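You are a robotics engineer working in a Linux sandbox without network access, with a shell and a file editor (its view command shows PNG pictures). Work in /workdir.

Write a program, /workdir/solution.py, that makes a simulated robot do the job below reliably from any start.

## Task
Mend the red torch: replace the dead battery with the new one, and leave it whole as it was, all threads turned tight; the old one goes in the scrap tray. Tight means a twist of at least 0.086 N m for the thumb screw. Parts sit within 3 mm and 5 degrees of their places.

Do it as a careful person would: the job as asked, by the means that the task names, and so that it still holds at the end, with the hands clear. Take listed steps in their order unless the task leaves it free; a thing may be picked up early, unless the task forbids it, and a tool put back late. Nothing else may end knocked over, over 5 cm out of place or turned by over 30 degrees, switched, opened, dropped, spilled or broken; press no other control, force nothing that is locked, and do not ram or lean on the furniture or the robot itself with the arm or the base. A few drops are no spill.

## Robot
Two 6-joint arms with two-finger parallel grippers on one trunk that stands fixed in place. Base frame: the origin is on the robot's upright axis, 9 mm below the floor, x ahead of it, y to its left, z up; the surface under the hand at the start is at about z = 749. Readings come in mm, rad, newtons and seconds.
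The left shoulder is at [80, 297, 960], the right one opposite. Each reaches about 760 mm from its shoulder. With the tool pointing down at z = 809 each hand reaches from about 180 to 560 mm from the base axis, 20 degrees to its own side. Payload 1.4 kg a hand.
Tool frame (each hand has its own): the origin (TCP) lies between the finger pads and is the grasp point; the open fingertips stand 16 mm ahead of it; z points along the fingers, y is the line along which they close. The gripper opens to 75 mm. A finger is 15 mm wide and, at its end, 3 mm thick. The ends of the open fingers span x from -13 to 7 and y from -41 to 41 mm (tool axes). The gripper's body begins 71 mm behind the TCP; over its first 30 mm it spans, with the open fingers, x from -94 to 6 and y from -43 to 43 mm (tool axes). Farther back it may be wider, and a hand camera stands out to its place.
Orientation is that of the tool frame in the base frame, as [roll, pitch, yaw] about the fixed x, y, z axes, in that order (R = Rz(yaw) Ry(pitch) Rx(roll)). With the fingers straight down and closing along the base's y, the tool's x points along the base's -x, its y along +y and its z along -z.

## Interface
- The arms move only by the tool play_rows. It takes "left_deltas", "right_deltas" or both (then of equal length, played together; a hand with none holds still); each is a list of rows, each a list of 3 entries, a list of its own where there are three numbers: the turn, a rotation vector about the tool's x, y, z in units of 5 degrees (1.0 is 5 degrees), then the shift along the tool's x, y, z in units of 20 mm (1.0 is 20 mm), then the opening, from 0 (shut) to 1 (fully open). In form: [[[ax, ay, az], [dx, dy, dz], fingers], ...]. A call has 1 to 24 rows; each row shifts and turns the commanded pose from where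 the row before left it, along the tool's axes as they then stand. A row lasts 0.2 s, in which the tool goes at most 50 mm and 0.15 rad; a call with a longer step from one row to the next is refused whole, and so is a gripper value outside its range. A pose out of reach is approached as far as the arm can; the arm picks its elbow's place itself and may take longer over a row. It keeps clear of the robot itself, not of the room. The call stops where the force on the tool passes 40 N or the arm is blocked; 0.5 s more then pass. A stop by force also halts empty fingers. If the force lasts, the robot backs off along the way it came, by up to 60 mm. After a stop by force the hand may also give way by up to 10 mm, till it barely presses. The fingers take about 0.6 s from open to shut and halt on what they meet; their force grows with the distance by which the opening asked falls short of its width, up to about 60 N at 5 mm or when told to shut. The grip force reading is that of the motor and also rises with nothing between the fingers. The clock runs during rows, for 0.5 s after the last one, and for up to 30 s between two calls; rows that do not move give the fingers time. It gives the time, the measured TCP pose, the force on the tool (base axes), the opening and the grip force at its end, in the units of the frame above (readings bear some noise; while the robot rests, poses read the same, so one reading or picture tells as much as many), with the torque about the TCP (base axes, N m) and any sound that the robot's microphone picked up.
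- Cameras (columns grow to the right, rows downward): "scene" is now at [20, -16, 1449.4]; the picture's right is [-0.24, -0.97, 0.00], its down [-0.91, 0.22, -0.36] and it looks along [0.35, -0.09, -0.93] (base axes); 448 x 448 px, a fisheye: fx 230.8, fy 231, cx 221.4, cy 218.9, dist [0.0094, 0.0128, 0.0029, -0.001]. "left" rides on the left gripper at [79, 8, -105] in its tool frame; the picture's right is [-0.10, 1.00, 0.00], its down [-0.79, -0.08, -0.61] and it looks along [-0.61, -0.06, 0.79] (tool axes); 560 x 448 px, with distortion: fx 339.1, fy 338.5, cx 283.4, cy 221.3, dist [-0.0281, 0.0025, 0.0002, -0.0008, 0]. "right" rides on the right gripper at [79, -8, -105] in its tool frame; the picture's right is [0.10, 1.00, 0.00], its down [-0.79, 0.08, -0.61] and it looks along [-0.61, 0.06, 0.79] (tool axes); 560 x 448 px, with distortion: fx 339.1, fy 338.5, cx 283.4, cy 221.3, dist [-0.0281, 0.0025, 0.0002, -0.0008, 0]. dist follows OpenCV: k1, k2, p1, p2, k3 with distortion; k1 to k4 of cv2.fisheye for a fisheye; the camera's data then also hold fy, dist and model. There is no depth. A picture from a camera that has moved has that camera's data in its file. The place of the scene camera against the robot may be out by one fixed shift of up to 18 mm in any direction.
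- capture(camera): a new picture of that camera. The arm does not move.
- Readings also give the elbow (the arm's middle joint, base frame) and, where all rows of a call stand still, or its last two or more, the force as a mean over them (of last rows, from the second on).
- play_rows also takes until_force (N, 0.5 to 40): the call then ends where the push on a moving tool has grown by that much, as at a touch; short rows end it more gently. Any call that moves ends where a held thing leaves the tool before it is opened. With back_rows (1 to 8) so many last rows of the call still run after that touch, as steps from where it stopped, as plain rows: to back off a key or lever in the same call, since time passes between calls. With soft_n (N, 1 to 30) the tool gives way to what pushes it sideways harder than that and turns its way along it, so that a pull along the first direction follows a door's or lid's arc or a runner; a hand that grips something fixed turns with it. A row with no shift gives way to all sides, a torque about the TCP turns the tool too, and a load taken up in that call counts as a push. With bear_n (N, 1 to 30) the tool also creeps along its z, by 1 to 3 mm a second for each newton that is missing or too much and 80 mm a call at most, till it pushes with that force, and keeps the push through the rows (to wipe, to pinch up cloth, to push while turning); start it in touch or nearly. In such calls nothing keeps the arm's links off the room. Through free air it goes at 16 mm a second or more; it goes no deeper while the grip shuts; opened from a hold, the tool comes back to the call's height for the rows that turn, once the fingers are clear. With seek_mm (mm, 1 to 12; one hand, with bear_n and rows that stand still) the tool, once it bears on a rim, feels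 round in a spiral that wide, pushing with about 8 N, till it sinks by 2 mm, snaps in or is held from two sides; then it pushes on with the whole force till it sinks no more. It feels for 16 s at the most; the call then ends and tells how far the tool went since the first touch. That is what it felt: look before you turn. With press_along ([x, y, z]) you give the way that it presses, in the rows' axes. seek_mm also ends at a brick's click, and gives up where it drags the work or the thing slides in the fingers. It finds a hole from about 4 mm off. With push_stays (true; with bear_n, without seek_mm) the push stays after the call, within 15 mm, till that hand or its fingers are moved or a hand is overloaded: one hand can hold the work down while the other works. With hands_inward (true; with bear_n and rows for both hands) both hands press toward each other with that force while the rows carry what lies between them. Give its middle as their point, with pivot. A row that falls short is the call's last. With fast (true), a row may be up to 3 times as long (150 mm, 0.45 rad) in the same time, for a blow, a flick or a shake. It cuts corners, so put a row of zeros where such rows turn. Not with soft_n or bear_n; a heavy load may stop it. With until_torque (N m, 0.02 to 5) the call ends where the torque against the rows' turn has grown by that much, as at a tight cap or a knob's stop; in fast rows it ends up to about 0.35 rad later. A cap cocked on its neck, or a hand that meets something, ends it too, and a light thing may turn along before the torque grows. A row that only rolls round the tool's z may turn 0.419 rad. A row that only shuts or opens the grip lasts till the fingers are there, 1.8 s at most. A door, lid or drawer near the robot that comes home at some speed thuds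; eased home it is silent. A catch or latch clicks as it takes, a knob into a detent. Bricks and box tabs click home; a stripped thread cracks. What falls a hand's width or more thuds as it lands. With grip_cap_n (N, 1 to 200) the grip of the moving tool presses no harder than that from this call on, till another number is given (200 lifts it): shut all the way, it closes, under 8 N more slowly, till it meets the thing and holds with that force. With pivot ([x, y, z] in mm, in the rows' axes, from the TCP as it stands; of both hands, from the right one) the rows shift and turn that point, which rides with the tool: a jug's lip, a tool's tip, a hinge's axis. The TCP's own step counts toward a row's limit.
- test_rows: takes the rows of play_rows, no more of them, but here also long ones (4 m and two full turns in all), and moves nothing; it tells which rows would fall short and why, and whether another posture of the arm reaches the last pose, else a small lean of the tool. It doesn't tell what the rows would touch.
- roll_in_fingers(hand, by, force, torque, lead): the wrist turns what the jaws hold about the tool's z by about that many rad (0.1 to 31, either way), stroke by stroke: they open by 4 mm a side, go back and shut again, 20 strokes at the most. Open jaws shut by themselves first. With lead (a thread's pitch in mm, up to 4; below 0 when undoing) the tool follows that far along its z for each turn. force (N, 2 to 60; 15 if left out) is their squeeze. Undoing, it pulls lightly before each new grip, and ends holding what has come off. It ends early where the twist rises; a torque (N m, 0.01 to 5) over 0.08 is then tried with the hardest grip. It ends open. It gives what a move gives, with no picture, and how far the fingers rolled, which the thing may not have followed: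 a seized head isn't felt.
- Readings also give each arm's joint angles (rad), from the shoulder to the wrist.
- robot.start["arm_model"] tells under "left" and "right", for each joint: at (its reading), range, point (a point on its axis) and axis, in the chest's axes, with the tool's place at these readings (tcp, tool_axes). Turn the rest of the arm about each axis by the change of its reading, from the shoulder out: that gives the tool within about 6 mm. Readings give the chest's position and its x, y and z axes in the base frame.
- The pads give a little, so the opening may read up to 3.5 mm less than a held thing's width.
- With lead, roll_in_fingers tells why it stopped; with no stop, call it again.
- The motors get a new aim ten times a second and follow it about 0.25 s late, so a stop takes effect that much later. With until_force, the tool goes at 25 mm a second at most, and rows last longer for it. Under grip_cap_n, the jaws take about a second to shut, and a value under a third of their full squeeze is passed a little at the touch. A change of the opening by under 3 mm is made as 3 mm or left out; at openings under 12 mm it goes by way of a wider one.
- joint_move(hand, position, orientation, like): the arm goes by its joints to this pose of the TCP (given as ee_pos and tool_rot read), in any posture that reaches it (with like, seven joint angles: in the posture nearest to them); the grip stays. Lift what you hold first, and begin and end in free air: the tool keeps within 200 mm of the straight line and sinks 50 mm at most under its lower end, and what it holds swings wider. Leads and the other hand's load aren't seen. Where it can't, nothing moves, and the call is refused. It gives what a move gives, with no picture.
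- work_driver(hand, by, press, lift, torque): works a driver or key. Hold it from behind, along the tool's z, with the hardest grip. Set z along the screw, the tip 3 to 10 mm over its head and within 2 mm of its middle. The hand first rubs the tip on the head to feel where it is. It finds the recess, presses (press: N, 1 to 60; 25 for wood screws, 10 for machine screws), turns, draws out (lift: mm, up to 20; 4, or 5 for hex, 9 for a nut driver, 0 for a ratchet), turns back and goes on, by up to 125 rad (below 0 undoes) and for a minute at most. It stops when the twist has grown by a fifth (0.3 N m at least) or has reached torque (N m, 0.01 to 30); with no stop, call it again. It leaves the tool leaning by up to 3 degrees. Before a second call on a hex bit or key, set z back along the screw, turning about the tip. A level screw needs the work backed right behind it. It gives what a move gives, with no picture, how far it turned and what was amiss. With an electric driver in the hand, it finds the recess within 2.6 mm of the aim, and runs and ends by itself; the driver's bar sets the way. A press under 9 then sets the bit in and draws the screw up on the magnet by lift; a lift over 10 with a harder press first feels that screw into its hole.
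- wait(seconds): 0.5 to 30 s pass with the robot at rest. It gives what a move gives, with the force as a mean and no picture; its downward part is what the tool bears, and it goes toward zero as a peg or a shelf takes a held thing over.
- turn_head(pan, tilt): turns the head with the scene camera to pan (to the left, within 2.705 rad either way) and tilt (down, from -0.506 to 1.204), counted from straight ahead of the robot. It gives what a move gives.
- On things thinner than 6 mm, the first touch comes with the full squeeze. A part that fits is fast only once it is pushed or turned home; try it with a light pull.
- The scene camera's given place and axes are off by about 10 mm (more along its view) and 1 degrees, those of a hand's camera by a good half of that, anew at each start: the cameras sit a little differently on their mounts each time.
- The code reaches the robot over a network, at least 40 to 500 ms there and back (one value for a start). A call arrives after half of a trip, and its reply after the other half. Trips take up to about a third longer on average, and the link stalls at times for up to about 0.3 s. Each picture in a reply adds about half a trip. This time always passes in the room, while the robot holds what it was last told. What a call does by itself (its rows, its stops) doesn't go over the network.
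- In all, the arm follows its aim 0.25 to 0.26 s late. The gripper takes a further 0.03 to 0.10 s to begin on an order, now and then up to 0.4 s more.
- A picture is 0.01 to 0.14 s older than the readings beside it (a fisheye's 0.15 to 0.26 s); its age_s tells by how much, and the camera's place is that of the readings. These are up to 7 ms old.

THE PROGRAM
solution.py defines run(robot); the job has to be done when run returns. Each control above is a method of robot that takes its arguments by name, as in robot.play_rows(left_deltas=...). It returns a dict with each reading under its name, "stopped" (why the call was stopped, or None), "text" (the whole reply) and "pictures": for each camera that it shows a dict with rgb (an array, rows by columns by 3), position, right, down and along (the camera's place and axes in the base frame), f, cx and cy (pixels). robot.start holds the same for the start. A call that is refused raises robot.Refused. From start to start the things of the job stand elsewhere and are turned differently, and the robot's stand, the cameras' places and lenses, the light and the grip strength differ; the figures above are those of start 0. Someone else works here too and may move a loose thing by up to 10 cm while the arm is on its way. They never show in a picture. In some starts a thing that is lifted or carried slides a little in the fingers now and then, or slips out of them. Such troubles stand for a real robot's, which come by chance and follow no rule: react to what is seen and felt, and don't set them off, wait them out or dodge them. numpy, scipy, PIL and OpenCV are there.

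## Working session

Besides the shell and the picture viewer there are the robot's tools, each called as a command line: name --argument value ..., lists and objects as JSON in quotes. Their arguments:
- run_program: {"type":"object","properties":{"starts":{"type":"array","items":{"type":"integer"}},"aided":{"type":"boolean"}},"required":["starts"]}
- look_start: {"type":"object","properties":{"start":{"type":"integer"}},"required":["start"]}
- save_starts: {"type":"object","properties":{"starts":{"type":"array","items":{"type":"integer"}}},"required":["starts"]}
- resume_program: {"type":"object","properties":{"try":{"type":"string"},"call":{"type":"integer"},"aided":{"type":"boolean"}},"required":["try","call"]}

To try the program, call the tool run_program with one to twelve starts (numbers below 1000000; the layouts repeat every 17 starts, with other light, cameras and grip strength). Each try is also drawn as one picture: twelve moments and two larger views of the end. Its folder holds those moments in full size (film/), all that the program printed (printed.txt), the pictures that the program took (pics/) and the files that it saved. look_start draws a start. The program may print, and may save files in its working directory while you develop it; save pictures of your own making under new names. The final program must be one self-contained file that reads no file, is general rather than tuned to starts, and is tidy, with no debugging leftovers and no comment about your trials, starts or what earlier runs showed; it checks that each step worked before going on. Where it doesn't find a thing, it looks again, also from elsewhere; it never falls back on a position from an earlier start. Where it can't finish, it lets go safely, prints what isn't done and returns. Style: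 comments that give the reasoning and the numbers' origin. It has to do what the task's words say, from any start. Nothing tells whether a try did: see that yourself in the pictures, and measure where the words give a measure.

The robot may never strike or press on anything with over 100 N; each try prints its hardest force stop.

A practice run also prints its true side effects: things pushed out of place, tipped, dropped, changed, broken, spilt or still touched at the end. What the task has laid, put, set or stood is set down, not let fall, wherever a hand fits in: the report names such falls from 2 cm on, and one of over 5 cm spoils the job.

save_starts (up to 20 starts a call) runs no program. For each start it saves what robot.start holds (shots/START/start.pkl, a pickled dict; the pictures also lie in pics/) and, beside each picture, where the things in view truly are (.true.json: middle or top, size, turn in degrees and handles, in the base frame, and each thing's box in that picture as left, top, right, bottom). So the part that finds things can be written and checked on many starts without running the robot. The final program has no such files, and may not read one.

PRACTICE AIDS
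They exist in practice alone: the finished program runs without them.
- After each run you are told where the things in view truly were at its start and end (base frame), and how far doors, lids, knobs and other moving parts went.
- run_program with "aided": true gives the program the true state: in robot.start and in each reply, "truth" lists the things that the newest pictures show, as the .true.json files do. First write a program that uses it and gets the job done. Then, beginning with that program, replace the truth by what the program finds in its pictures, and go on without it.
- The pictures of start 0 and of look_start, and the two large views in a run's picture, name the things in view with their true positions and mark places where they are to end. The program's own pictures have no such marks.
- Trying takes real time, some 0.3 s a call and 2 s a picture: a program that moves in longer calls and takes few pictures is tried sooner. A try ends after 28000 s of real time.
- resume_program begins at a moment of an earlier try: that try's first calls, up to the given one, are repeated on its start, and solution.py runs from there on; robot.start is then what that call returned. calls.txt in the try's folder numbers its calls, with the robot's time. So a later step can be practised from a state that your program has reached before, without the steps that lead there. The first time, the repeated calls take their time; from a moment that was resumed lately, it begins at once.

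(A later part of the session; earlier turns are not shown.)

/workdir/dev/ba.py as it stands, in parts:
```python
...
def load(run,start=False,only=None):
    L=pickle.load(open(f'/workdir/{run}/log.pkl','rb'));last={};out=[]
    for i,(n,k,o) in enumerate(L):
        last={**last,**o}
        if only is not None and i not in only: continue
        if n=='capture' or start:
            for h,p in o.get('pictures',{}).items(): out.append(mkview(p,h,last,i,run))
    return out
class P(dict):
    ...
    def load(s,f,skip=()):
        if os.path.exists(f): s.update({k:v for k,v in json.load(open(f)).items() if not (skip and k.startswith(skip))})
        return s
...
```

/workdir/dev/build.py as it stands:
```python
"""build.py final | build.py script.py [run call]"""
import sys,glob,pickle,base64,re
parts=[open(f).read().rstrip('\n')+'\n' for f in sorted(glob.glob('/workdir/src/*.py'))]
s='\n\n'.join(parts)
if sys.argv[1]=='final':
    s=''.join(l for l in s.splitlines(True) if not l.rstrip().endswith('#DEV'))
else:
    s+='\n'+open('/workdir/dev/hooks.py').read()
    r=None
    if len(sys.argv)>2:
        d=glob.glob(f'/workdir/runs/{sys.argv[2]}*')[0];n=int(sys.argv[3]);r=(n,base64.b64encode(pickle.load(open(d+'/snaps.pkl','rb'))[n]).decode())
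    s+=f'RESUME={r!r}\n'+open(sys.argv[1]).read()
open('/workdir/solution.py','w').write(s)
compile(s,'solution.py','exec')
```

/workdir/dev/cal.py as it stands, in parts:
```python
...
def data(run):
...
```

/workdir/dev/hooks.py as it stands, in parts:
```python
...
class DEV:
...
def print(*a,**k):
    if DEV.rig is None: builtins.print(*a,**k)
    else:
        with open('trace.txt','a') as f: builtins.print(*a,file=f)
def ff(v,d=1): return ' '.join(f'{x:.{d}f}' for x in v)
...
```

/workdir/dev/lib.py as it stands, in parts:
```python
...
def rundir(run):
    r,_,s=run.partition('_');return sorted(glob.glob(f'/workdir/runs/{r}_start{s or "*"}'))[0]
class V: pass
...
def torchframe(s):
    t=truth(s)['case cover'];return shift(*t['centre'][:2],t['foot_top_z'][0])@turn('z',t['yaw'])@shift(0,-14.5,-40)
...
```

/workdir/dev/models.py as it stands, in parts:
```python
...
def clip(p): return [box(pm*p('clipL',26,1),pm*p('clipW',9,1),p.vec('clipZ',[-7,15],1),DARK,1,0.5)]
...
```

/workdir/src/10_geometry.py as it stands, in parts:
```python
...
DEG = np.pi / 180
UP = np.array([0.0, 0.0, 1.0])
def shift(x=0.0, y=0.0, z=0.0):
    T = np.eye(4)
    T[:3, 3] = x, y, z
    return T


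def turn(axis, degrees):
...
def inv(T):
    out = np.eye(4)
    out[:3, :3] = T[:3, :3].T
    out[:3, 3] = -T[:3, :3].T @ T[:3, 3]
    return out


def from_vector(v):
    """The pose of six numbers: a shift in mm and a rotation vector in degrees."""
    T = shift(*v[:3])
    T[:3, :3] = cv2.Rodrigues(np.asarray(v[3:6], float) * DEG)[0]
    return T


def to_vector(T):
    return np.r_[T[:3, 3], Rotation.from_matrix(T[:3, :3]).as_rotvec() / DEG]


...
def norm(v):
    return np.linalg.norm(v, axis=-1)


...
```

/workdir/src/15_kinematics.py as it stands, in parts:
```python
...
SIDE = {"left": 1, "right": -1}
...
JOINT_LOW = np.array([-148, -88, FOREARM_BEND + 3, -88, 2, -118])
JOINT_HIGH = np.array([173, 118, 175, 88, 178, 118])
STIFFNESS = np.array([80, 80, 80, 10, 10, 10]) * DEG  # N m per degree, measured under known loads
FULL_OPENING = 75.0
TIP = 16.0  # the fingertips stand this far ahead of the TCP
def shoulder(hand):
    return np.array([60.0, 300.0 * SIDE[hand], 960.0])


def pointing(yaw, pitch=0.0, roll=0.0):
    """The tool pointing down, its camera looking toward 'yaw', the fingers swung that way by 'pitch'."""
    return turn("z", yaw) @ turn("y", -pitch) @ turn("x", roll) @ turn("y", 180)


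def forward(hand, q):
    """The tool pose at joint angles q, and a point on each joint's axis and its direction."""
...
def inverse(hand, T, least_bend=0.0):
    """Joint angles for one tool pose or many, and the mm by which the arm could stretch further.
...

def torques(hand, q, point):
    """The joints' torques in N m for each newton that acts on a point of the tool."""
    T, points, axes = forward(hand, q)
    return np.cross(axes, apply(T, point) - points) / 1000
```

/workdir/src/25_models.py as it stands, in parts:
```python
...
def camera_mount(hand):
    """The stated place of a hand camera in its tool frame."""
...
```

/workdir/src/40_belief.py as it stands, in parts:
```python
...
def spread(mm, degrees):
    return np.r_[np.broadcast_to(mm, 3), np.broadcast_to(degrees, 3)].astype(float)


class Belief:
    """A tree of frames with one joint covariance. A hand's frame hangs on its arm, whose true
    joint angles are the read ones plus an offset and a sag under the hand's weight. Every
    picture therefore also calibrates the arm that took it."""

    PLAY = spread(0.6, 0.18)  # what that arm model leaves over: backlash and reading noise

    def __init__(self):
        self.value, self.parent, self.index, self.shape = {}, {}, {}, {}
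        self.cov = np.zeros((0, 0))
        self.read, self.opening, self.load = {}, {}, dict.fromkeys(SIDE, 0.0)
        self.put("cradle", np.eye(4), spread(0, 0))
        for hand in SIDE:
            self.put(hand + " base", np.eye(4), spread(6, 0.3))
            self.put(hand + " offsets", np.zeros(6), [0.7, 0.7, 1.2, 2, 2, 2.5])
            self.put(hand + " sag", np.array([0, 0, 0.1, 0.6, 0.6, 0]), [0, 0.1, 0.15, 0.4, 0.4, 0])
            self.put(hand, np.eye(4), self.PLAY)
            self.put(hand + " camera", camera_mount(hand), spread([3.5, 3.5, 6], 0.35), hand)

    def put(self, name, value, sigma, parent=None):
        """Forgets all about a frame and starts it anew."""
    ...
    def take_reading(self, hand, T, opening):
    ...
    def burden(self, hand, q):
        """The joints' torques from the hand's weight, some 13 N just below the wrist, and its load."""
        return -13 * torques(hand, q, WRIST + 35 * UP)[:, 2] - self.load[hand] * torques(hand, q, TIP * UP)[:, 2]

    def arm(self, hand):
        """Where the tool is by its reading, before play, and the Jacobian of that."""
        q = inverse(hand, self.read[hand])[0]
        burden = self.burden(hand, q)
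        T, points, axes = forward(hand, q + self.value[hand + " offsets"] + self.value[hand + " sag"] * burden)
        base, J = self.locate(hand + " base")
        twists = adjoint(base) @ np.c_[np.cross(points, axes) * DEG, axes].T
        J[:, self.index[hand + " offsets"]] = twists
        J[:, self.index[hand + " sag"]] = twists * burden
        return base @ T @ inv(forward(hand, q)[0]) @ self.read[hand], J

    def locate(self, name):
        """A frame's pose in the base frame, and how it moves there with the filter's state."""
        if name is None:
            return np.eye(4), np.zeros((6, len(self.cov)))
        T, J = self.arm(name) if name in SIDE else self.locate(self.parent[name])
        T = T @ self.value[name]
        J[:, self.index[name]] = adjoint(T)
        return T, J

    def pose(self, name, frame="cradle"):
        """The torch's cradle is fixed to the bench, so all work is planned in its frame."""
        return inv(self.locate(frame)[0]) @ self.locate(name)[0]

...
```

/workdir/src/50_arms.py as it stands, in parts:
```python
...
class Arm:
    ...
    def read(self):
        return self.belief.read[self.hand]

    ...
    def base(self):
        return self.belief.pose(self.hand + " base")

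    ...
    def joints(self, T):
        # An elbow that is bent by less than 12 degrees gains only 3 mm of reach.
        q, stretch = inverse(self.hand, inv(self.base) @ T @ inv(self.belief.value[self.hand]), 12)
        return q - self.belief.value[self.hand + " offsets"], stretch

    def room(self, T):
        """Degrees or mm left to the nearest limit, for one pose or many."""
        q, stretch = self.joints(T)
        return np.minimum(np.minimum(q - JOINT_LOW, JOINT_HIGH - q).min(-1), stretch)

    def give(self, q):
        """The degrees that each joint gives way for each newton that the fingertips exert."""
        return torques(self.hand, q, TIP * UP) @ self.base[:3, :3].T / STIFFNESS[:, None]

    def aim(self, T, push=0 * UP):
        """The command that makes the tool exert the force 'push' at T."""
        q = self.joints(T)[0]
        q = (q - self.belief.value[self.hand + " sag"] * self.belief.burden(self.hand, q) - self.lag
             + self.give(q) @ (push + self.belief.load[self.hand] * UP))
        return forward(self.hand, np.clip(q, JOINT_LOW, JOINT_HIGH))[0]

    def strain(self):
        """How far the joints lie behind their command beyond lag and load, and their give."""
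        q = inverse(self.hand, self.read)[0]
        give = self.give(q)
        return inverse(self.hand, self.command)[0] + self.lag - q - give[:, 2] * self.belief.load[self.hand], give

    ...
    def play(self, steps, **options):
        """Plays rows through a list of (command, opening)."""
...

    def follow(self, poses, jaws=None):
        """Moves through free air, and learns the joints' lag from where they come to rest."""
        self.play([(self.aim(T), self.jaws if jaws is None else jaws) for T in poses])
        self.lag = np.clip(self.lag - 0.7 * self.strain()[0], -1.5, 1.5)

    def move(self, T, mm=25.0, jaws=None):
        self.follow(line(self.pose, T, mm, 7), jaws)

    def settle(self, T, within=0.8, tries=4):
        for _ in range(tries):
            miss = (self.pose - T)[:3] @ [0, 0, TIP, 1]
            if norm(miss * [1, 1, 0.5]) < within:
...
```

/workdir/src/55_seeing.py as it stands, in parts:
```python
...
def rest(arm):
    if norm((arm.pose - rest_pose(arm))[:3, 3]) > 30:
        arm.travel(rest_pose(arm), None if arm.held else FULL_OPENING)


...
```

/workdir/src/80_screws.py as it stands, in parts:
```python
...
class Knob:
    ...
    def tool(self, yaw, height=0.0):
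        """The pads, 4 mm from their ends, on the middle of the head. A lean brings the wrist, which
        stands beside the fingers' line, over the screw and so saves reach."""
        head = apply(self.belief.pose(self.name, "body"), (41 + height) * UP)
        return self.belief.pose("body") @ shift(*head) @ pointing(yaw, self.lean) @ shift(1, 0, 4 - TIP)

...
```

```bash
cd /workdir/dev && cat > t.py <<'EOF'
from cal2 import *
for run,h in (('026_2','left'),('026_7','left')):
    D=[d for d in data(run) if d[1]==h];T=torchframe(int(run[4:]));b=Belief()
    L={o['n']:o for n,k,o in pickle.load(open(rundir(run)+'/log.pkl','rb')) if 'n' in o}
    rows=[]
    for d in D:
        true=T@inv(d[3])@inv(d[5]);q,st=inverse(h,d[2]);A=turn('z',-SIDE[h]*q[0])[:3,:3]
        dp=A.T@(true-d[2])[:3,3];dr=A.T@Rotation.from_matrix(true[:3,:3]@d[2][:3,:3].T).as_rotvec()/DEG
        dq=inverse(h,true)[0]-q
        rows.append((st,d[0],q,dp,dr,dq))
    for st,n,q,dp,dr,dq in sorted(rows,key=lambda r:r[0])[::1 if run=='026_2' else 2]: print(n,f'{st:.0f}',ff(q,0),'| dp',ff(dp),'| dr',ff(dr),'| dq',ff(dq))
EOF
python3 t.py
```

```text
16 19 30 54 45 74 91 -1 | dp -18.7 0.3 -6.2 | dr -1.1 7.6 1.2 | dq -0.5 6.0 -9.1 10.7 -1.0 0.8
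19 27 26 45 51 71 83 -49 | dp -16.7 2.0 -11.4 | dr -1.3 8.1 0.9 | dq -0.7 6.6 -9.6 11.0 -1.2 0.4
28 29 29 44 52 75 91 48 | dp -14.4 3.9 -8.2 | dr -0.8 7.5 1.2 | dq -0.8 5.7 -7.9 9.7 -0.7 0.5
126 37 21 46 58 73 77 -17 | dp -13.0 1.5 -2.5 | dr -0.9 7.8 1.4 | dq -0.6 6.3 -9.2 10.6 -0.9 0.8
102 38 28 46 58 68 91 20 | dp -13.9 4.6 -6.5 | dr -0.9 7.6 1.4 | dq -0.9 6.0 -8.6 10.2 -0.8 0.5
117 41 31 41 60 75 91 89 | dp -10.2 11.0 -10.1 | dr -0.7 7.8 1.8 | dq -1.6 6.8 -9.4 10.4 -0.6 0.1
84 41 39 43 60 67 92 -61 | dp -13.5 14.5 -12.8 | dr -1.5 8.0 1.5 | dq -2.3 6.9 -9.6 10.7 -1.4 -0.6
78 42 36 41 60 69 101 61 | dp -11.0 13.5 -11.9 | dr -1.0 7.4 1.7 | dq -2.0 6.5 -8.6 9.5 -0.8 -0.3
75 43 33 44 61 59 96 27 | dp -12.6 7.3 -12.4 | dr -0.5 7.6 1.6 | dq -1.0 6.4 -8.8 10.1 -0.3 0.7
114 45 31 43 62 68 92 -57 | dp -13.0 9.3 -9.9 | dr -1.1 7.7 1.7 | dq -1.6 6.4 -8.9 10.1 -1.0 0.2
72 46 50 42 62 77 120 109 | dp -11.5 22.3 -12.9 | dr -0.8 7.2 2.1 | dq -3.1 6.2 -7.8 8.2 -0.5 -1.2
55 53 29 41 66 58 98 45 | dp -10.5 8.6 -12.0 | dr -1.0 7.5 1.3 | dq -1.4 6.4 -8.9 10.0 -0.9 0.1
22 54 23 41 66 61 78 12 | dp -10.7 4.8 -6.9 | dr -0.8 7.8 1.3 | dq -0.9 6.1 -8.4 10.0 -0.7 0.5
58 57 38 42 68 63 92 -56 | dp -11.2 17.5 -10.6 | dr -1.5 7.8 1.5 | dq -2.7 6.8 -9.3 10.3 -1.4 -1.2
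123 62 30 39 70 63 90 5 | dp -9.3 9.8 -6.5 | dr -0.7 7.5 1.6 | dq -1.6 6.4 -8.6 9.8 -0.6 0.0
90 64 39 38 71 63 91 -81 | dp -10.9 16.6 -13.0 | dr -1.0 8.0 1.4 | dq -2.4 6.7 -8.8 10.1 -0.9 -1.0
12 68 38 26 73 75 92 -44 | dp -8.8 13.2 -8.3 | dr -0.9 7.4 1.7 | dq -2.3 5.9 -6.5 8.0 -0.8 -0.6
93 70 23 33 74 58 85 -41 | dp -8.2 7.8 -11.7 | dr -0.8 7.8 1.4 | dq -1.3 6.7 -8.7 9.7 -0.7 0.2
52 75 32 36 76 60 94 -15 | dp -8.3 13.7 -7.7 | dr -0.9 7.5 1.8 | dq -2.2 6.6 -8.5 9.4 -0.8 -0.3
66 78 32 33 78 63 92 -56 | dp -8.1 12.1 -9.2 | dr -0.9 7.5 1.5 | dq -2.0 6.4 -7.9 9.0 -0.8 -0.4
111 80 29 29 78 51 83 59 | dp -4.9 13.3 -16.0 | dr -1.0 7.6 1.2 | dq -2.0 6.3 -7.5 8.9 -1.0 -0.5
43 82 29 34 79 61 92 -64 | dp -7.8 11.5 -9.5 | dr -0.9 7.4 1.6 | dq -1.9 6.4 -8.2 9.2 -0.8 -0.2
49 83 13 35 80 64 59 -76 | dp -6.9 2.8 -4.2 | dr -0.5 7.8 1.3 | dq -0.6 6.1 -8.4 9.7 -0.5 0.8
31 87 23 29 81 58 76 17 | dp -3.9 8.6 -7.0 | dr -0.6 7.8 1.5 | dq -1.4 6.7 -8.5 9.5 -0.5 0.1
14 98 37 20 86 67 92 34 | dp -7.3 13.4 -6.5 | dr -0.7 7.5 1.6 | dq -2.4 5.7 -5.8 7.5 -0.6 -0.7
105 101 27 30 87 56 91 89 | dp -5.6 12.9 -11.0 | dr -0.8 7.4 1.6 | dq -2.0 6.1 -7.4 8.7 -0.7 -0.4
96 110 41 28 90 49 105 -23 | dp -9.9 16.6 -12.0 | dr -1.1 7.6 1.6 | dq -2.7 5.7 -6.1 7.8 -1.0 -1.0
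40 112 49 26 91 44 119 65 | dp -11.1 19.5 -18.8 | dr -1.0 7.4 1.1 | dq -3.0 4.9 -4.5 6.2 -1.4 -1.9
120 117 36 27 92 29 109 33 | dp -7.1 14.8 -21.6 | dr -0.8 7.4 1.4 | dq -2.1 5.7 -6.2 7.8 -0.9 -0.3
62 118 49 26 93 52 125 108 | dp -11.7 21.9 -17.2 | dr -1.1 7.3 1.7 | dq -3.4 4.8 -4.5 5.9 -1.0 -2.0
81 125 13 23 95 45 76 -4 | dp -3.9 4.7 -7.7 | dr -0.7 7.7 1.4 | dq -1.0 6.3 -7.7 9.0 -0.6 0.6
1 136 -36 4 99 77 91 -37 | dp -10.1 -19.3 2.6 | dr -1.1 5.9 2.1 | dq 2.8 3.4 -3.4 5.8 -1.5 4.8
69 171 25 14 110 22 76 -28 | dp -5.0 9.9 -20.0 | dr -1.0 7.9 0.8 | dq -1.8 6.0 -5.9 8.0 -1.3 -0.5
25 173 33 13 110 21 103 21 | dp -5.6 14.5 -21.4 | dr -1.3 7.4 0.8 | dq -2.7 5.6 -5.1 6.7 -1.9 -1.0
99 176 39 9 111 37 93 -84 | dp -8.8 15.4 -20.2 | dr -1.4 7.7 1.2 | dq -3.0 5.5 -4.5 6.7 -1.7 -1.4
37 178 50 11 112 41 124 100 | dp -11.4 21.1 -17.9 | dr -1.3 7.2 1.3 | dq -4.0 4.4 -3.0 4.3 -1.6 -2.9
46 196 44 9 117 22 109 31 | dp -8.6 17.9 -20.8 | dr -1.4 7.5 0.8 | dq -3.5 5.3 -4.1 5.8 -2.3 -1.9
108 205 33 7 120 17 96 8 | dp -5.9 14.3 -21.5 | dr -1.3 7.6 0.9 | dq -2.9 5.8 -4.7 6.5 -2.0 -1.0
87 248 40 -5 131 17 108 0 | dp -7.0 14.4 -22.0 | dr -1.3 7.3 0.5 | dq -3.5 5.6 -2.9 4.0 -2.5 -1.9
34 267 30 -9 136 12 89 21 | dp -4.2 13.2 -22.2 | dr -1.3 7.4 0.7 | dq -3.3 6.4 -3.7 4.8 -2.4 -1.4
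97 30 28 47 53 81 88 84 | dp -1.7 1.1 -4.9 | dr 3.9 1.2 -4.4 | dq 1.3 2.4 -3.7 2.6 3.9 -3.0
116 49 34 41 64 74 83 -10 | dp 3.3 6.0 -2.0 | dr 3.6 1.2 -4.2 | dq 1.0 2.7 -4.1 2.9 3.6 -3.2
16 63 32 41 71 67 87 4 | dp 2.3 3.8 -1.5 | dr 3.7 1.2 -4.2 | dq 1.3 2.1 -3.1 2.3 3.7 -2.9
22 79 27 30 78 66 78 -46 | dp 3.0 1.8 -1.9 | dr 3.8 0.9 -4.1 | dq 1.4 1.8 -2.2 1.9 3.5 -3.0
104 85 29 34 81 63 87 26 | dp 0.8 3.6 -2.3 | dr 3.9 1.2 -4.2 | dq 1.4 1.9 -2.6 2.1 3.8 -2.9
76 88 39 28 82 66 96 67 | dp -0.5 5.5 -3.3 | dr 3.9 1.9 -3.9 | dq 1.0 2.0 -2.5 2.0 3.7 -3.1
73 92 35 32 83 53 91 33 | dp 0.5 3.6 -3.9 | dr 5.2 1.6 -3.2 | dq 1.7 2.0 -2.6 2.2 4.9 -2.5
12 102 42 16 87 76 88 -39 | dp 4.5 5.1 0.1 | dr 3.6 1.4 -4.2 | dq 1.3 1.9 -1.9 1.5 3.6 -3.0
25 103 25 29 88 58 73 18 | dp 0.6 3.1 -5.6 | dr 4.0 0.4 -3.9 | dq 1.4 1.6 -2.1 1.6 3.8 -2.9
91 115 24 23 92 57 80 -36 | dp 2.7 2.2 -1.4 | dr 4.2 1.1 -3.7 | dq 1.6 1.8 -2.2 1.9 3.8 -2.7
58 123 35 25 95 59 89 -9 | dp 2.9 5.8 -0.3 | dr 3.7 1.6 -4.1 | dq 1.1 2.0 -2.4 2.0 3.6 -3.0
113 126 31 20 96 50 78 63 | dp -0.7 3.1 -8.2 | dr 4.6 0.6 -3.4 | dq 1.3 1.5 -1.5 1.2 4.0 -3.2
67 131 34 23 97 59 87 -50 | dp 3.9 3.8 -0.0 | dr 3.3 1.3 -4.3 | dq 1.2 1.7 -1.9 1.7 3.3 -3.1
14 144 40 9 101 68 88 39 | dp 0.9 6.8 -3.3 | dr 3.7 1.3 -4.1 | dq 1.1 1.9 -1.8 1.2 3.6 -3.1
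43 152 54 18 104 47 115 73 | dp -0.5 6.3 -1.5 | dr 4.4 3.3 -3.3 | dq 0.9 2.1 -2.2 1.8 3.8 -3.5
125 164 39 17 108 30 105 39 | dp -0.7 6.2 -2.5 | dr 4.7 2.7 -2.3 | dq 0.9 1.8 -2.1 2.1 3.6 -3.3
70 213 26 5 122 26 71 -25 | dp 2.7 2.9 -5.3 | dr 4.9 0.3 -2.2 | dq 1.8 1.5 -1.2 0.9 4.2 -2.8
40 221 55 3 124 46 120 109 | dp -0.7 6.6 -0.7 | dr 4.2 3.5 -3.1 | dq 0.7 2.1 -1.7 1.4 3.8 -3.4
49 242 48 -1 130 26 105 38 | dp -0.2 8.2 -2.4 | dr 4.9 2.7 -2.3 | dq 0.9 2.1 -1.6 1.3 3.8 -3.5
85 286 45 -16 141 25 104 8 | dp 0.1 6.6 -1.6 | dr 5.2 2.4 -2.1 | dq 1.6 2.1 -0.8 0.3 4.2 -3.1
```

```bash
cd /workdir/dev && cat > cal3.py <<'EOF'
from cal import *
def jac(h,q):
    T,p,a=forward(h,q);return np.c_[np.cross(a,T[:3,3]-p)*DEG,a].T
def comp(h,q,S,c,kind,lam=0):
    J=jac(h,q);d=np.linalg.solve(J,np.r_[S,0,0,0])
    n=np.abs(d).max() if kind=='max' else norm(d)
    return d*min(1,c/(n+1e-9))
def fm(D,h,torch,kind,at,mode={},show=False):
    D=[d for d in D if d[1]==h];b=Belief();Q=np.array([inverse(h,d[2])[0] for d in D]);B=np.array([b.burden(h,q) for q in Q]);W=[np.linalg.cholesky(np.linalg.inv(np.linalg.inv(d[4])+np.diag(spread(.3,.1)**2))).T for d in D]
    QT=np.array([inverse(h,torch@inv(d[3])@inv(d[5]))[0] for d in D])
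    names=['base','cam','off','sag','gain','S','sgn']
    S=dict(base=spread(1,.2),cam=spread(1.5,.5),off=np.full(6,5.),sag=np.array([1e-4,.3,.3,2,2,1e-4]),gain=np.full(6,1e-4),S=np.r_[30,30,30,5,1e-4,1e-4],sgn=np.full(6,1e-4));S.update(mode)
    sig=np.concatenate([S[n] for n in names]);act=sig>1e-3
    def P(x):
        p=np.zeros(len(sig));p[act]=x;return dict(zip(names,p.reshape(-1,6)))
    def errs(x):
        p=P(x);dq=p['off']+p['sag']*B+p['gain']*(Q-Q.mean(0))/100+p['sgn']*np.tanh(B/.1)
        dq=dq+np.array([comp(h,q,p['S'][:3],9+p['S'][3],kind) for q in (QT if at=='true' else Q)])
        return np.array([to_vector(inv(torch@from_vector(p['base']))@forward(h,q+e)[0]@d[5]@from_vector(p['cam'])@d[3]) for q,e,d in zip(Q,dq,D)])
    r=least_squares(lambda x:np.r_[np.concatenate([w@e for w,e in zip(W,errs(x))]),x/sig[act]],np.zeros(act.sum()),max_nfev=15);e=errs(r.x);p=P(r.x)
    print(h,kind,at,len(D),f'cost {r.cost:.0f} rms',ff(np.sqrt((e**2).mean(0)),2),*[f'| {n} '+ff(p[n]) for n in names if (S[n]>1e-3).any()])
    if show:
        for d,q,bb,x in zip(D,Q,B,e): print(d[0],ff(q,0),'|',ff(bb[1:],2),'|',ff(x))
    return Q,B,e
if __name__=='__main__':
  for run in sys.argv[1:]:
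    D=data(run);T=torchframe(int(run.split('_')[1])%17);print(run)
    for kind in ('max','norm'):
        for at in ('true','read'): fm(D,'left',T,kind,at)
EOF
time python3 cal3.py 026_2 026_7
```

```text
026_2
left max true 40 cost 2695 rms 1.52 3.40 0.97 0.32 0.29 0.23 | base -19.4 -9.3 -3.4 -0.6 -0.7 1.8 | cam -0.4 -4.5 2.6 -0.4 0.0 0.1 | off -2.0 0.6 -0.7 9.2 -1.6 1.6 | sag 0.0 0.0 -0.7 1.7 -0.9 0.0 | S -4.7 -1.7 -17.9 1.6 0.0 0.0
left max read 40 cost 250 rms 0.68 0.78 0.46 0.26 0.14 0.24 | base -0.3 1.1 -0.2 -1.2 -0.0 -0.4 | cam -0.2 0.2 0.0 -0.2 0.0 0.1 | off 0.1 0.4 0.5 6.7 -1.6 1.4 | sag 0.0 0.1 -0.1 0.6 0.6 0.0 | S 34.8 7.9 -1.8 1.0 0.0 0.0
left norm true 40 cost 2730 rms 1.65 3.44 0.94 0.34 0.30 0.23 | base -17.2 -8.6 -2.8 -0.6 -0.5 1.7 | cam -0.5 -4.9 3.0 -0.4 0.0 0.2 | off -1.9 0.6 -0.7 9.5 -1.6 1.6 | sag 0.0 0.0 -0.8 1.9 -0.8 0.0 | S -1.8 -1.5 -17.4 0.7 0.0 0.0
left norm read 40 cost 275 rms 0.71 0.85 0.47 0.26 0.14 0.24 | base 0.0 1.4 -0.0 -1.2 0.0 -0.5 | cam -0.2 0.4 -0.3 -0.2 0.0 0.1 | off 0.2 0.4 0.6 6.8 -1.6 1.4 | sag 0.0 0.1 -0.1 0.6 0.6 0.0 | S 35.9 8.5 -2.1 4.2 0.0 0.0
026_7
left max true 40 cost 137 rms 0.67 0.62 0.34 0.24 0.21 0.17 | base -0.4 -0.2 -0.0 -0.7 0.3 0.0 | cam 0.2 0.1 0.8 -0.2 -0.1 -0.1 | off 0.5 -0.8 1.3 1.2 3.1 -3.6 | sag 0.0 0.2 -0.1 0.6 0.9 0.0 | S 8.1 -7.7 1.6 0.0 0.0 0.0
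left max read 40 cost 132 rms 0.72 0.61 0.31 0.24 0.21 0.16 | base -0.6 0.1 -0.2 -0.6 0.3 -0.1 | cam 0.3 0.4 0.3 -0.2 -0.1 -0.1 | off 0.7 -0.7 1.4 0.9 3.2 -3.6 | sag 0.0 0.1 -0.1 0.5 0.9 0.0 | S 9.0 -7.2 2.7 0.0 0.0 0.0
left norm true 40 cost 137 rms 0.67 0.62 0.34 0.24 0.21 0.17 | base -0.4 -0.2 -0.0 -0.7 0.3 0.0 | cam 0.2 0.1 0.8 -0.2 -0.1 -0.1 | off 0.6 -0.8 1.3 1.2 3.1 -3.6 | sag 0.0 0.2 -0.1 0.6 0.9 0.0 | S 8.1 -7.6 1.6 0.5 0.0 0.0
left norm read 40 cost 132 rms 0.72 0.61 0.31 0.24 0.21 0.16 | base -0.6 0.1 -0.2 -0.6 0.3 -0.1 | cam 0.3 0.4 0.3 -0.2 -0.1 -0.1 | off 0.7 -0.7 1.4 0.9 3.2 -3.6 | sag 0.0 0.1 -0.1 0.5 0.9 0.0 | S 9.0 -7.2 2.7 0.3 0.0 0.0
real	0m21.380s
user	0m21.518s
sys	0m0.055s
```

```bash
cd /workdir/dev && cat > t.py <<'EOF'
from cal3 import *
for run in ('026_2','026_3','026_7'):
    D=data(run);T=torchframe(int(run[4:]));print(run)
    fm(D,'left',T,'max','read',dict(base=spread(1,1)))
    fm(D,'left',T,'max','read',dict(base=spread(1,1),sgn=np.r_[0,0,0,1,1,0]+1e-4))
    fm(D,'right',T,'max','read',dict(base=spread(1,1)))
EOF
time python3 t.py
```

```text
026_2
left max read 40 cost 229 rms 0.69 0.77 0.45 0.25 0.13 0.24 | base 0.1 0.1 -0.2 -1.3 -0.0 -0.6 | cam -0.2 0.2 0.1 -0.2 0.0 0.1 | off 0.2 0.4 0.5 6.7 -1.6 1.4 | sag 0.0 0.1 -0.0 0.6 0.6 0.0 | S 35.1 8.1 -1.7 1.1 0.0 0.0
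left max read 40 cost 206 rms 0.66 0.74 0.46 0.25 0.13 0.24 | base -0.5 -0.0 -0.5 -1.3 0.1 -0.7 | cam -0.2 0.3 -0.0 -0.2 0.0 0.1 | off 0.3 0.5 0.4 6.5 -1.6 1.3 | sag 0.0 0.1 -0.0 0.4 0.1 0.0 | S 35.3 8.5 -1.5 1.1 0.0 0.0 | sgn 0.0 0.0 0.0 0.2 0.1 0.0
right max read 18 cost 70 rms 0.86 0.31 0.26 0.11 0.11 0.15 | base -0.1 -0.1 -0.2 -1.2 0.8 -0.5 | cam 0.1 -0.3 0.6 -0.2 -0.0 -0.1 | off 0.9 -1.5 1.4 0.4 1.9 -2.2 | sag 0.0 0.3 -0.1 0.7 1.8 0.0 | S 11.4 5.9 5.9 0.9 0.0 0.0
026_3
left max read 40 cost 112 rms 0.43 0.56 0.22 0.22 0.11 0.13 | base -0.2 -0.2 0.0 -0.5 0.1 1.1 | cam 0.0 -0.2 0.9 -0.2 -0.0 0.0 | off -1.3 -1.4 1.6 -0.5 -1.4 -1.2 | sag 0.0 0.2 -0.2 0.7 0.6 0.0 | S 0.4 -5.9 1.1 0.0 0.0 0.0
left max read 40 cost 103 rms 0.39 0.55 0.22 0.22 0.11 0.13 | base -0.1 -0.2 0.0 -0.5 0.2 0.9 | cam 0.0 -0.3 1.1 -0.2 -0.0 0.0 | off -1.1 -1.0 1.3 -0.4 -1.4 -1.2 | sag 0.0 0.2 -0.2 0.5 0.3 0.0 | S 1.0 -4.1 2.2 -0.0 0.0 0.0 | sgn 0.0 0.0 0.0 0.1 0.1 0.0
right max read 18 cost 72 rms 0.90 0.36 0.28 0.10 0.10 0.14 | base -0.1 -0.5 -0.1 -1.0 1.1 -1.1 | cam -0.0 0.6 0.3 -0.1 -0.1 -0.0 | off -1.3 -1.5 1.5 -0.0 -1.0 1.8 | sag 0.0 0.2 0.0 0.5 1.3 0.0 | S 1.1 8.3 2.4 0.0 0.0 0.0
026_7
left max read 40 cost 125 rms 0.68 0.61 0.34 0.25 0.20 0.16 | base -0.6 0.0 -0.2 -0.7 0.5 -0.9 | cam 0.3 0.5 0.4 -0.2 -0.1 -0.1 | off 1.4 -0.5 1.3 0.9 3.2 -3.7 | sag 0.0 0.1 -0.1 0.5 1.0 0.0 | S 12.2 -2.5 3.3 0.0 0.0 0.0
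left max read 40 cost 115 rms 0.67 0.59 0.38 0.25 0.19 0.16 | base -0.3 0.0 -0.1 -0.6 0.6 -0.7 | cam 0.3 0.3 0.6 -0.2 -0.1 -0.1 | off 1.3 -0.1 1.0 0.9 3.3 -3.6 | sag 0.0 0.1 -0.0 0.3 1.5 0.0 | S 12.0 -3.5 4.9 -0.0 0.0 0.0 | sgn 0.0 0.0 0.0 0.1 -0.1 0.0
right max read 18 cost 65 rms 0.80 0.30 0.34 0.11 0.11 0.15 | base -0.1 -0.0 -0.1 -1.1 0.4 -0.7 | cam 0.2 -0.2 1.3 -0.1 -0.0 -0.1 | off 0.1 0.1 1.0 -0.2 0.5 3.6 | sag 0.0 0.1 -0.1 0.7 1.9 0.0 | S 4.3 1.4 9.1 0.0 0.0 0.0
real	0m21.465s
user	0m21.628s
sys	0m0.036s
```

```bash
cd /workdir/dev && cat > creep.py <<'EOF'
from lib import *
for run in sys.argv[1:]:
    L=pickle.load(open(rundir(run)+'/log.pkl','rb'));prev=None;rows=[]
    for n,k,o in L:
        if n!='play_rows' or 'left_deltas' not in k: continue
        T=shift(*o['left_ee_pos']);T[:3,:3]=Rotation.from_euler('xyz',o['left_tool_rot']).as_matrix()
        q=inverse('left',T)[0];qc=inverse('left',o['arms']['left'][0])[0]
        if prev is not None: print(o['n'],len(k['left_deltas']),'dcmd',ff(qc-prev[1],0),'| q-qc',ff(q-qc,2),'| mm',ff((T-o['arms']['left'][0])[:3,3]))
        prev=q,qc
EOF
python3 creep.py 026_3 | sed -n 5,50p
```

```text
18 1 dcmd 0 0 0 0 0 0 | q-qc 0.08 -0.27 0.55 -0.34 -0.33 -0.05 | mm -1.3 -0.9 -0.6
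20 10 dcmd -18 -13 19 -14 -23 -57 | q-qc 0.16 0.37 -0.08 0.10 0.33 0.36 | mm -0.5 -0.2 -2.0
21 1 dcmd 0 0 0 0 0 0 | q-qc 0.16 0.37 -0.08 0.10 0.33 0.36 | mm -0.5 -0.2 -2.0
23 11 dcmd -3 -1 10 -7 -6 63 | q-qc 0.08 0.29 -0.27 0.23 0.12 -0.45 | mm -0.0 0.1 -0.8
24 1 dcmd 0 0 0 0 0 0 | q-qc 0.08 0.29 -0.27 0.23 0.12 -0.45 | mm -0.0 0.1 -0.8
26 10 dcmd 13 -25 36 -35 27 10 | q-qc -0.18 0.17 -0.17 0.23 -0.19 -0.26 | mm 0.0 0.7 -0.4
27 1 dcmd 0 0 0 0 0 0 | q-qc -0.24 0.19 -0.14 0.20 -0.17 -0.21 | mm 0.1 1.1 -0.6
29 14 dcmd -7 29 -48 47 -13 25 | q-qc 0.34 -0.60 0.61 -0.36 0.41 0.00 | mm -1.3 -0.7 1.0
30 1 dcmd 0 0 0 0 0 0 | q-qc 0.34 -0.60 0.61 -0.36 0.41 0.00 | mm -1.3 -0.7 1.0
32 8 dcmd -8 -16 26 -13 -15 -33 | q-qc 0.36 0.07 0.15 -0.06 0.54 0.54 | mm -0.9 -0.7 -1.4
33 1 dcmd 0 0 0 0 0 0 | q-qc 0.39 -0.05 0.35 -0.30 0.35 0.46 | mm -1.0 -1.3 -1.5
35 13 dcmd 8 -37 44 -37 13 5 | q-qc -0.06 -0.02 -0.38 0.62 0.04 -0.04 | mm -0.2 0.5 1.2
36 1 dcmd 0 0 0 0 0 0 | q-qc -0.07 0.01 -0.40 0.61 0.03 -0.05 | mm -0.1 0.5 1.2
38 13 dcmd 22 26 -24 26 35 83 | q-qc 0.03 -0.28 0.24 -0.07 -0.08 -0.18 | mm -0.9 0.2 0.2
39 1 dcmd 0 0 0 0 0 0 | q-qc 0.02 -0.29 0.26 -0.08 -0.08 -0.20 | mm -0.9 0.3 0.2
41 6 dcmd 2 12 -17 -0 -4 -35 | q-qc -0.08 -0.34 0.05 0.14 0.05 -0.09 | mm 0.0 0.9 1.8
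42 1 dcmd 0 0 0 0 0 0 | q-qc -0.06 -0.34 0.07 0.15 0.18 0.04 | mm 0.1 1.1 1.8
44 20 dcmd -25 8 -10 12 -28 -132 | q-qc 0.24 -0.33 0.22 0.07 0.34 0.19 | mm -1.1 -0.2 1.4
45 1 dcmd 0 0 0 0 0 0 | q-qc 0.24 -0.33 0.22 0.07 0.34 0.19 | mm -1.1 -0.2 1.4
47 15 dcmd 18 -28 35 -32 18 97 | q-qc -0.34 -0.10 0.14 -0.15 -0.42 -0.42 | mm 0.2 0.9 -0.3
48 1 dcmd 0 0 0 0 0 0 | q-qc -0.34 -0.10 0.12 -0.13 -0.42 -0.42 | mm 0.2 0.9 -0.2
50 18 dcmd -15 43 -68 52 -17 38 | q-qc 0.20 -0.28 0.21 -0.14 0.41 -0.21 | mm -0.4 -0.1 0.8
51 1 dcmd 0 0 0 0 0 0 | q-qc 0.20 -0.28 0.21 -0.14 0.41 -0.21 | mm -0.4 -0.1 0.8
53 23 dcmd -21 -14 34 -15 -34 -150 | q-qc 0.38 -0.02 0.27 -0.25 0.49 0.43 | mm -1.1 -0.9 -1.4
54 1 dcmd 0 0 0 0 0 0 | q-qc 0.38 -0.04 0.30 -0.26 0.49 0.43 | mm -1.2 -0.9 -1.4
56 11 dcmd 21 -1 -3 -4 36 65 | q-qc -0.08 -0.03 0.36 -0.09 -0.27 -0.27 | mm -1.4 0.4 -1.2
57 1 dcmd 0 0 0 0 0 0 | q-qc -0.08 -0.03 0.36 -0.09 -0.27 -0.27 | mm -1.4 0.4 -1.2
59 10 dcmd -2 6 -9 -3 5 60 | q-qc 0.19 -0.27 0.06 0.27 0.07 -0.06 | mm -1.5 -0.7 1.6
60 1 dcmd 0 0 0 0 0 0 | q-qc 0.19 -0.27 0.06 0.27 0.07 -0.06 | mm -1.5 -0.7 1.6
62 16 dcmd 8 -1 5 3 -8 -102 | q-qc -0.07 0.36 -0.60 0.17 0.16 0.39 | mm 1.8 -0.1 0.2
63 1 dcmd 0 0 0 0 0 0 | q-qc -0.09 0.35 -0.58 0.17 0.16 0.37 | mm 1.8 0.0 0.2
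65 3 dcmd -7 -8 8 -0 1 1 | q-qc -0.02 0.83 -0.68 0.15 0.05 -0.18 | mm 2.2 -0.4 -2.0
66 1 dcmd 0 0 0 0 0 0 | q-qc -0.01 0.85 -0.67 0.13 0.05 -0.16 | mm 2.2 -0.5 -2.1
68 8 dcmd -6 -20 27 -34 -15 26 | q-qc 0.36 0.26 -0.37 0.34 0.28 0.05 | mm -0.0 -1.4 -0.0
69 1 dcmd 0 0 0 0 0 0 | q-qc 0.28 0.27 -0.36 0.33 0.24 -0.02 | mm 0.1 -1.0 -0.1
71 11 dcmd 9 29 -40 29 19 56 | q-qc -0.00 -0.38 0.32 -0.07 0.04 -0.14 | mm -0.7 0.6 1.2
72 1 dcmd 0 0 0 0 0 0 | q-qc -0.00 -0.38 0.32 -0.07 0.04 -0.14 | mm -0.7 0.6 1.2
74 7 dcmd 4 -3 -3 13 6 35 | q-qc 0.07 0.28 -0.17 0.00 0.13 0.19 | mm 0.6 -0.4 -1.1
75 1 dcmd 0 0 0 0 0 0 | q-qc 0.07 0.28 -0.15 -0.02 0.13 0.19 | mm 0.6 -0.4 -1.2
77 11 dcmd -28 -13 27 -21 -27 -69 | q-qc 0.14 0.33 -0.08 -0.14 0.18 0.25 | mm 0.6 -0.5 -1.5
78 1 dcmd 0 0 0 0 0 0 | q-qc 0.14 0.33 -0.08 -0.14 0.18 0.25 | mm 0.6 -0.5 -1.5
80 17 dcmd 31 15 -24 16 18 -54 | q-qc -0.11 -0.18 0.13 -0.26 -0.21 0.26 | mm 0.3 -0.2 0.4
81 1 dcmd 0 0 0 0 0 0 | q-qc -0.11 -0.18 0.13 -0.26 -0.21 0.26 | mm 0.3 -0.2 0.4
83 16 dcmd 2 -46 57 -38 16 63 | q-qc 0.19 0.28 -0.37 0.33 0.02 0.06 | mm 0.1 -1.0 0.4
84 1 dcmd 0 0 0 0 0 0 | q-qc 0.19 0.27 -0.39 0.36 0.02 0.06 | mm 0.1 -1.0 0.5
86 14 dcmd -2 41 -48 35 -18 -83 | q-qc 0.13 -0.24 0.02 0.03 0.03 0.24 | mm -0.4 -0.7 1.4
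```

```bash
cd /workdir/dev && cat > creep.py <<'EOF'
from lib import *
for run in sys.argv[1:]:
  for h in SIDE:
    L=pickle.load(open(rundir(run)+'/log.pkl','rb'));R=[];b=Belief()
    for n,k,o in L:
        if n!='play_rows' or h+'_deltas' not in k: continue
        T=shift(*o[h+'_ee_pos']);T[:3,:3]=Rotation.from_euler('xyz',o[h+'_tool_rot']).as_matrix()
        C=o['arms'][h][0];path=[C]
        for r in k[h+'_deltas'][::-1]: path.append(path[-1]@inv(from_vector(np.r_[np.array(r[1])*20,np.array(r[0])*5])))
        R.append((inverse(h,T)[0],inverse(h,np.array(path[::-1]))[0],len(path)>2))
    if len(R)<8: continue
    E=np.array([q-p[-1] for q,p,m in R if m]);B=np.array([b.burden(h,q) for q,p,m in R if m])
    s=np.zeros(6);S=[];V=[]
    for q,p,m in R:
        for d in np.diff(p,axis=0): s=np.clip(s+d/.3,-1,1)
        if m: S.append(s);V.append(p[-1]-p[-2])
    S=np.array(S);V=np.array(V);print(run,h,len(E))
    out=[]
    for j in range(6):
        A=np.c_[np.ones(len(E)),S[:,j],V[:,j]];c=np.linalg.lstsq(A,E[:,j],rcond=None)[0];out.append([*c,E[:,j].std(),(E[:,j]-A@c).std()])
    for nm,r in zip(('bias','fric','vel','std','res'),np.array(out).T): print('  ',nm,ff(r,2))
EOF
python3 creep.py 026_3 026_2 026_7
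```

```text
026_3 left 41
   bias 0.11 -0.08 0.09 -0.05 0.10 0.09
   fric -0.12 -0.27 -0.18 -0.09 -0.16 -0.18
   vel 0.00 0.00 0.00 0.00 0.00 0.00
   std 0.17 0.32 0.31 0.24 0.23 0.24
   res 0.12 0.17 0.26 0.23 0.17 0.16
026_3 right 18
   bias 0.02 0.02 -0.02 0.02 -0.01 0.02
   fric -0.08 -0.24 -0.02 -0.03 -0.19 -0.15
   vel 0.00 0.00 0.00 0.00 0.00 0.00
   std 0.16 0.32 0.40 0.25 0.24 0.21
   res 0.14 0.22 0.40 0.25 0.16 0.15
026_2 left 41
   bias 0.01 0.02 -0.12 0.08 0.03 -0.02
   fric -0.08 -0.30 -0.08 -0.15 -0.15 -0.19
   vel 0.13 0.07 0.19 0.48 0.04 0.01
   std 0.13 0.35 0.29 0.25 0.21 0.26
   res 0.11 0.18 0.28 0.21 0.16 0.18
026_2 right 18
   bias -0.00 -0.02 0.13 -0.08 0.06 -0.01
   fric -0.14 -0.29 -0.22 -0.15 -0.18 -0.17
   vel 0.00 0.00 0.00 0.00 0.00 0.00
   std 0.16 0.39 0.49 0.40 0.22 0.20
   res 0.08 0.27 0.44 0.37 0.13 0.10
026_7 left 41
   bias -0.03 0.19 -0.30 0.14 0.05 0.03
   fric -0.09 -0.25 -0.12 -0.11 -0.12 -0.16
   vel -0.46 0.13 0.12 0.09 -2.73 0.03
   std 0.17 0.32 0.29 0.26 0.19 0.23
   res 0.13 0.20 0.26 0.24 0.15 0.17
026_7 right 18
   bias -0.06 0.11 0.02 -0.05 -0.04 -0.02
   fric -0.09 -0.30 -0.27 -0.26 -0.20 -0.20
   vel 0.00 0.00 0.00 0.00 0.00 0.00
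   std 0.18 0.40 0.59 0.43 0.22 0.23
   res 0.16 0.27 0.53 0.34 0.12 0.13
```

```bash
cd /workdir && python3 - <<'EOF'
import re
p='src/40_belief.py';s=open(p).read()
s=s.replace('''            self.put(hand + " base", np.eye(4), spread(6, 0.3))
            self.put(hand + " offsets", np.zeros(6), [0.7, 0.7, 1.2, 2, 2, 2.5])
            self.put(hand + " sag", np.array([0, 0, 0.1, 0.6, 0.6, 0]), [0, 0.1, 0.15, 0.4, 0.4, 0])
            self.put(hand, np.eye(4), self.PLAY)
            self.put(hand + " camera", camera_mount(hand), spread([3.5, 3.5, 6], 0.35), hand)
''','''            self.put(hand + " offsets", np.zeros(6), [0.7, 0.7, 0.8, 3.2, 3, 3])
            self.put(hand + " sag", np.array([0, 0.05, 0.2, 0.65, 1, 0]), [0, 0.08, 0.1, 0.2, 0.6, 0])
            self.put(hand + " trim", np.array([4.0, 0, 3, 0, 0, 0]), spread(6, 0))
            self.put(hand, np.eye(4), self.PLAY)
            self.put(hand + " camera", camera_mount(hand), spread([3.5, 3.5, 6], 0.35), hand)
            # The trim about cancels the offsets where the tool points down straight ahead.
            tie, trim = np.eye(len(self.cov)), self.index[hand + " trim"].start
            tie[trim:trim + 3, self.index[hand + " offsets"]] = -jacobian(hand, [0, 15, 100, 65, 90, 0])[:3]
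            self.cov = tie @ self.cov @ tie.T
''')
a=s.index('    def arm(self, hand):');b=s.index('    def locate(self, name):')
s=s[:a]+'''    def misreading(self, hand, q):
        """True less read joint angles, and how that changes with the filter's state."""
        trim = np.linalg.solve(jacobian(hand, q), np.diag([1.0, 1, 1, 0, 0, 0]))
        # Near full stretch the trim fades, as it moves no joint by more than 10 degrees.
        trim *= 10 / max(10, np.abs(trim @ self.value[hand + " trim"]).max())
        error, J = np.zeros(6), np.zeros((6, len(self.cov)))
        for term, slope in ((" offsets", np.eye(6)), (" sag", np.diag(self.burden(hand, q))), (" trim", trim)):
            error += slope @ self.value[hand + term]
            J[:, self.index[hand + term]] = slope
        return error, J

    def arm(self, hand):
        """Where the tool is by its reading, before play, and the Jacobian of that."""
        q = inverse(hand, self.read[hand], 1)[0]
        error, J = self.misreading(hand, q)
        T, points, axes = forward(hand, q + error)
        return T @ inv(forward(hand, q)[0]) @ self.read[hand], np.c_[np.cross(points, axes) * DEG, axes].T @ J

'''+s[b:]
s=s.replace('''joint angles are the read ones plus an offset and a sag under the hand's weight. Every
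    picture therefore also calibrates the arm that took it."""''','''joint angles are the read ones plus an offset, a sag under the hand's weight and a trim that
    shifts the tool. Every picture therefore also calibrates the arm that took it."""''')
open(p,'w').write(s)
p='src/15_kinematics.py';s=open(p).read()
s=s.replace('''def torques(hand, q, point):''','''def jacobian(hand, q):
    """The TCP's shift and turn for one degree of each joint."""
    T, points, axes = forward(hand, q)
    return np.c_[np.cross(axes, T[:3, 3] - points) * DEG, axes].T


def torques(hand, q, point):''')
open(p,'w').write(s)
EOF
cd dev && cat > t.py <<'EOF'
from lib import *
import time
b=Belief();T=forward('left',[0,15,100,65,90,0])[0];print(T);b.take_reading('left',T,75);b.take_reading('right',T,75)
t=time.time()
for i in range(100): b.pose('left')
print(time.time()-t)
t=time.time()
for i in range(100): forward('left',[0,15,100,65,90,0])
print(time.time()-t)
EOF
python3 t.py
```

```text
[[ -1.     0.     0.   351.73]
 [  0.     1.     0.   300.  ]
 [ -0.     0.    -1.   925.51]
 [  0.     0.     0.     1.  ]]
0.049843788146972656
0.005644321441650391
```

```bash
cd /workdir && python3 - <<'EOF'
p='src/50_arms.py';s=open(p).read()
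s=s.replace('''        return self.belief.pose(self.hand + " base")''','''        return inv(self.belief.value["cradle"])''')
s=s.replace('''        q, stretch = inverse(self.hand, inv(self.base) @ T @ inv(self.belief.value[self.hand]), 12)
        return q - self.belief.value[self.hand + " offsets"], stretch
''','''        return inverse(self.hand, inv(self.base) @ T @ inv(self.belief.value[self.hand]), 12)
''')
s=s.replace('''        return np.minimum(np.minimum(q - JOINT_LOW, JOINT_HIGH - q).min(-1), stretch)
''','''        q = np.stack([q, q - self.belief.value[self.hand + " offsets"]])  # true and as read
        return np.minimum(np.minimum(q - JOINT_LOW, JOINT_HIGH - q).min((0, -1)), stretch)
''')
a=s.index('    def aim(self, T');b=s.index('    def strain(self):')
s=s[:a]+'''    def aim(self, T, push=0 * UP, lead=0.0):
        """The command that makes the tool exert the force 'push' at T."""
        q = true = self.joints(T)[0]
        for _ in range(4):
            q = np.clip(true - self.belief.misreading(self.hand, q)[0], JOINT_LOW, JOINT_HIGH)
        q += lead - self.lag + self.give(q) @ (push + self.belief.load[self.hand] * UP)
        return forward(self.hand, np.clip(q, JOINT_LOW, JOINT_HIGH))[0]

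'''+s[b:]
a=s.index('    def follow(self');b=s.index('    def move(self')
s=s[:a]+'''    def follow(self, poses, jaws=None):
        """Moves through free air. Each joint is sent further by what friction holds it back, and
        its lag is learnt from where it then comes to rest."""
        steps, lead = [], np.zeros(6)
        for T, change in zip(poses, np.diff(self.joints(np.array([self.pose, *poses]))[0], axis=0)):
            lead = np.clip(lead + 2 * change, -FRICTION, FRICTION)
            steps.append((self.aim(T, lead=lead), self.jaws if jaws is None else jaws))
        self.play(steps)
        self.lag = np.clip(self.lag - 0.35 * (self.strain()[0] - lead), -1, 1)

'''+s[b:]
s=s.replace('''q = inverse(self.hand, self.read)[0]
        give''','''q = inverse(self.hand, self.read)[0]
        give''')
open(p,'w').write(s)
p='src/15_kinematics.py';s=open(p).read()
s=s.replace('''FULL_OPENING = 75.0''','''FRICTION = np.array([0.1, 0.27, 0.15, 0.12, 0.16, 0.17])  # degrees by which a joint stops short
FULL_OPENING = 75.0''')
open(p,'w').write(s)
EOF
cat > dev/x.py <<'EOF'
def main(rig,b,L,R):
    rnd=np.random.default_rng(0);out=[]
    R.play([(shift(250,-450,1000)@pointing(-40),75)]);L.play([(shift(400,250,1000)@pointing(0),75)]);DEV.verbose=False
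    for k in range(500):
        az=rnd.uniform(-85,25);r=rnd.uniform(150,480);p=shoulder('left')+r*np.array([np.cos(az*DEG),np.sin(az*DEG),0]);p[2]=rnd.uniform(760,1000)
        T=shift(*p)@pointing(az+rnd.uniform(-110,110),rnd.choice([0,0,20,40]))
        if p[0]>330 or L.room(T)<0: continue
        v=to_vector(inv(L.command)@T)
        o=rig.robot.test_rows(left_deltas=[[(v[3:]/5).tolist(),(v[:3]/20).tolist(),1.0]]);out.append((T,o['text']))
    pickle.dump(out,open('probe.pkl','wb'))
EOF
sed -i 's/range(500)/range(1600)/' dev/x.py; python3 dev/build.py dev/x.py
```

```text
(no output)
```

run_program --starts '[0]' --aided true

```text
start 0: the program ran to its end; ended at 2 s after 1 calls; force stops 0; side effects: none; picture: runs/027_start0/film.png
truly, at the start (base frame, mm): new battery middle [600.0, -52.0, 764.0], turned -117.0 degrees; case cover middle [442.0, 164.0, 809.0], turned -51.0 degrees; grip clip middle [456.0, 222.0, 793.0], turned -51.0 degrees; thumb screw middle [366.0, 234.0, 808.0], turned -51.0 degrees; scrap tray top [459.0, -76.0, 753.0], turned -51.0 degrees; torch body middle [442.0, 164.0, 786.0], turned -51.0 degrees; scrap tray middle [459.0, -76.0, 762.0], turned -51.0 degrees; leaflet middle [694.0, 335.0, 882.0], turned -57.0 degrees; brown mailer right lid wing middle [196.0, 575.0, 751.0], turned to 0.0 degrees (shut 90.0, open 0.0)
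truly, at the end (base frame, mm): new battery middle [600.0, -52.0, 764.0], turned -117.0 degrees; case cover middle [442.0, 164.0, 809.0], turned -51.0 degrees; grip clip middle [456.0, 222.0, 793.0], turned -51.0 degrees; thumb screw middle [366.0, 234.0, 808.0], turned -51.0 degrees; scrap tray top [459.0, -76.0, 753.0], turned -51.0 degrees; torch body middle [442.0, 164.0, 786.0], turned -51.0 degrees; scrap tray middle [459.0, -76.0, 762.0], turned -51.0 degrees; leaflet middle [694.0, 335.0, 882.0], turned -57.0 degrees; brown mailer right lid wing middle [196.0, 575.0, 751.0], turned to 0.0 degrees (shut 90.0, open 0.0)
truly, parts that move: brown mailer right lid wing turns from 90 (shut) to 0 (open) degrees: 0 at the start, 0 to 0 on the way, 0 at the end
FAILED Trouble('the right arm stopped: stopped in row 8 (right hand): the arm was blocked; the commanded pose is now the measured one')
```

```bash
cd /workdir && cat runs/027_start0/trace.txt | head -5; sed -i 's/R.play(\[(shift(250,-450,1000)@pointing(-40),75)\]);L.play(\[(shift(400,250,1000)@pointing(0),75)\])/R.travel(shift(250,-450,1000)@pointing(-40,20));L.travel(shift(400,250,1000)@pointing(0))/' dev/x.py; python3 dev/build.py dev/x.py
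```

```text
1 t2 R9  tip[250.3 -307.9 984.0] r[-22.5 -1.8 -1.3] push[4.4 -7.9 20.6] Mz-0.04 o75.0 g0 {'stopped': 'stopped in row 8 (right hand): the arm was blocked; the commanded pose is now the measured one', 'the right forearm leant on something, up to 32 N': ''}
Traceback (most recent call last):
  File "solution.py", line 1677, in run
    main(rig,rig.belief,rig.left,rig.right)
    ~~~~^^^^^^^^^^^^^^^^^^^^^^^^^^^^^^^^^^^
```

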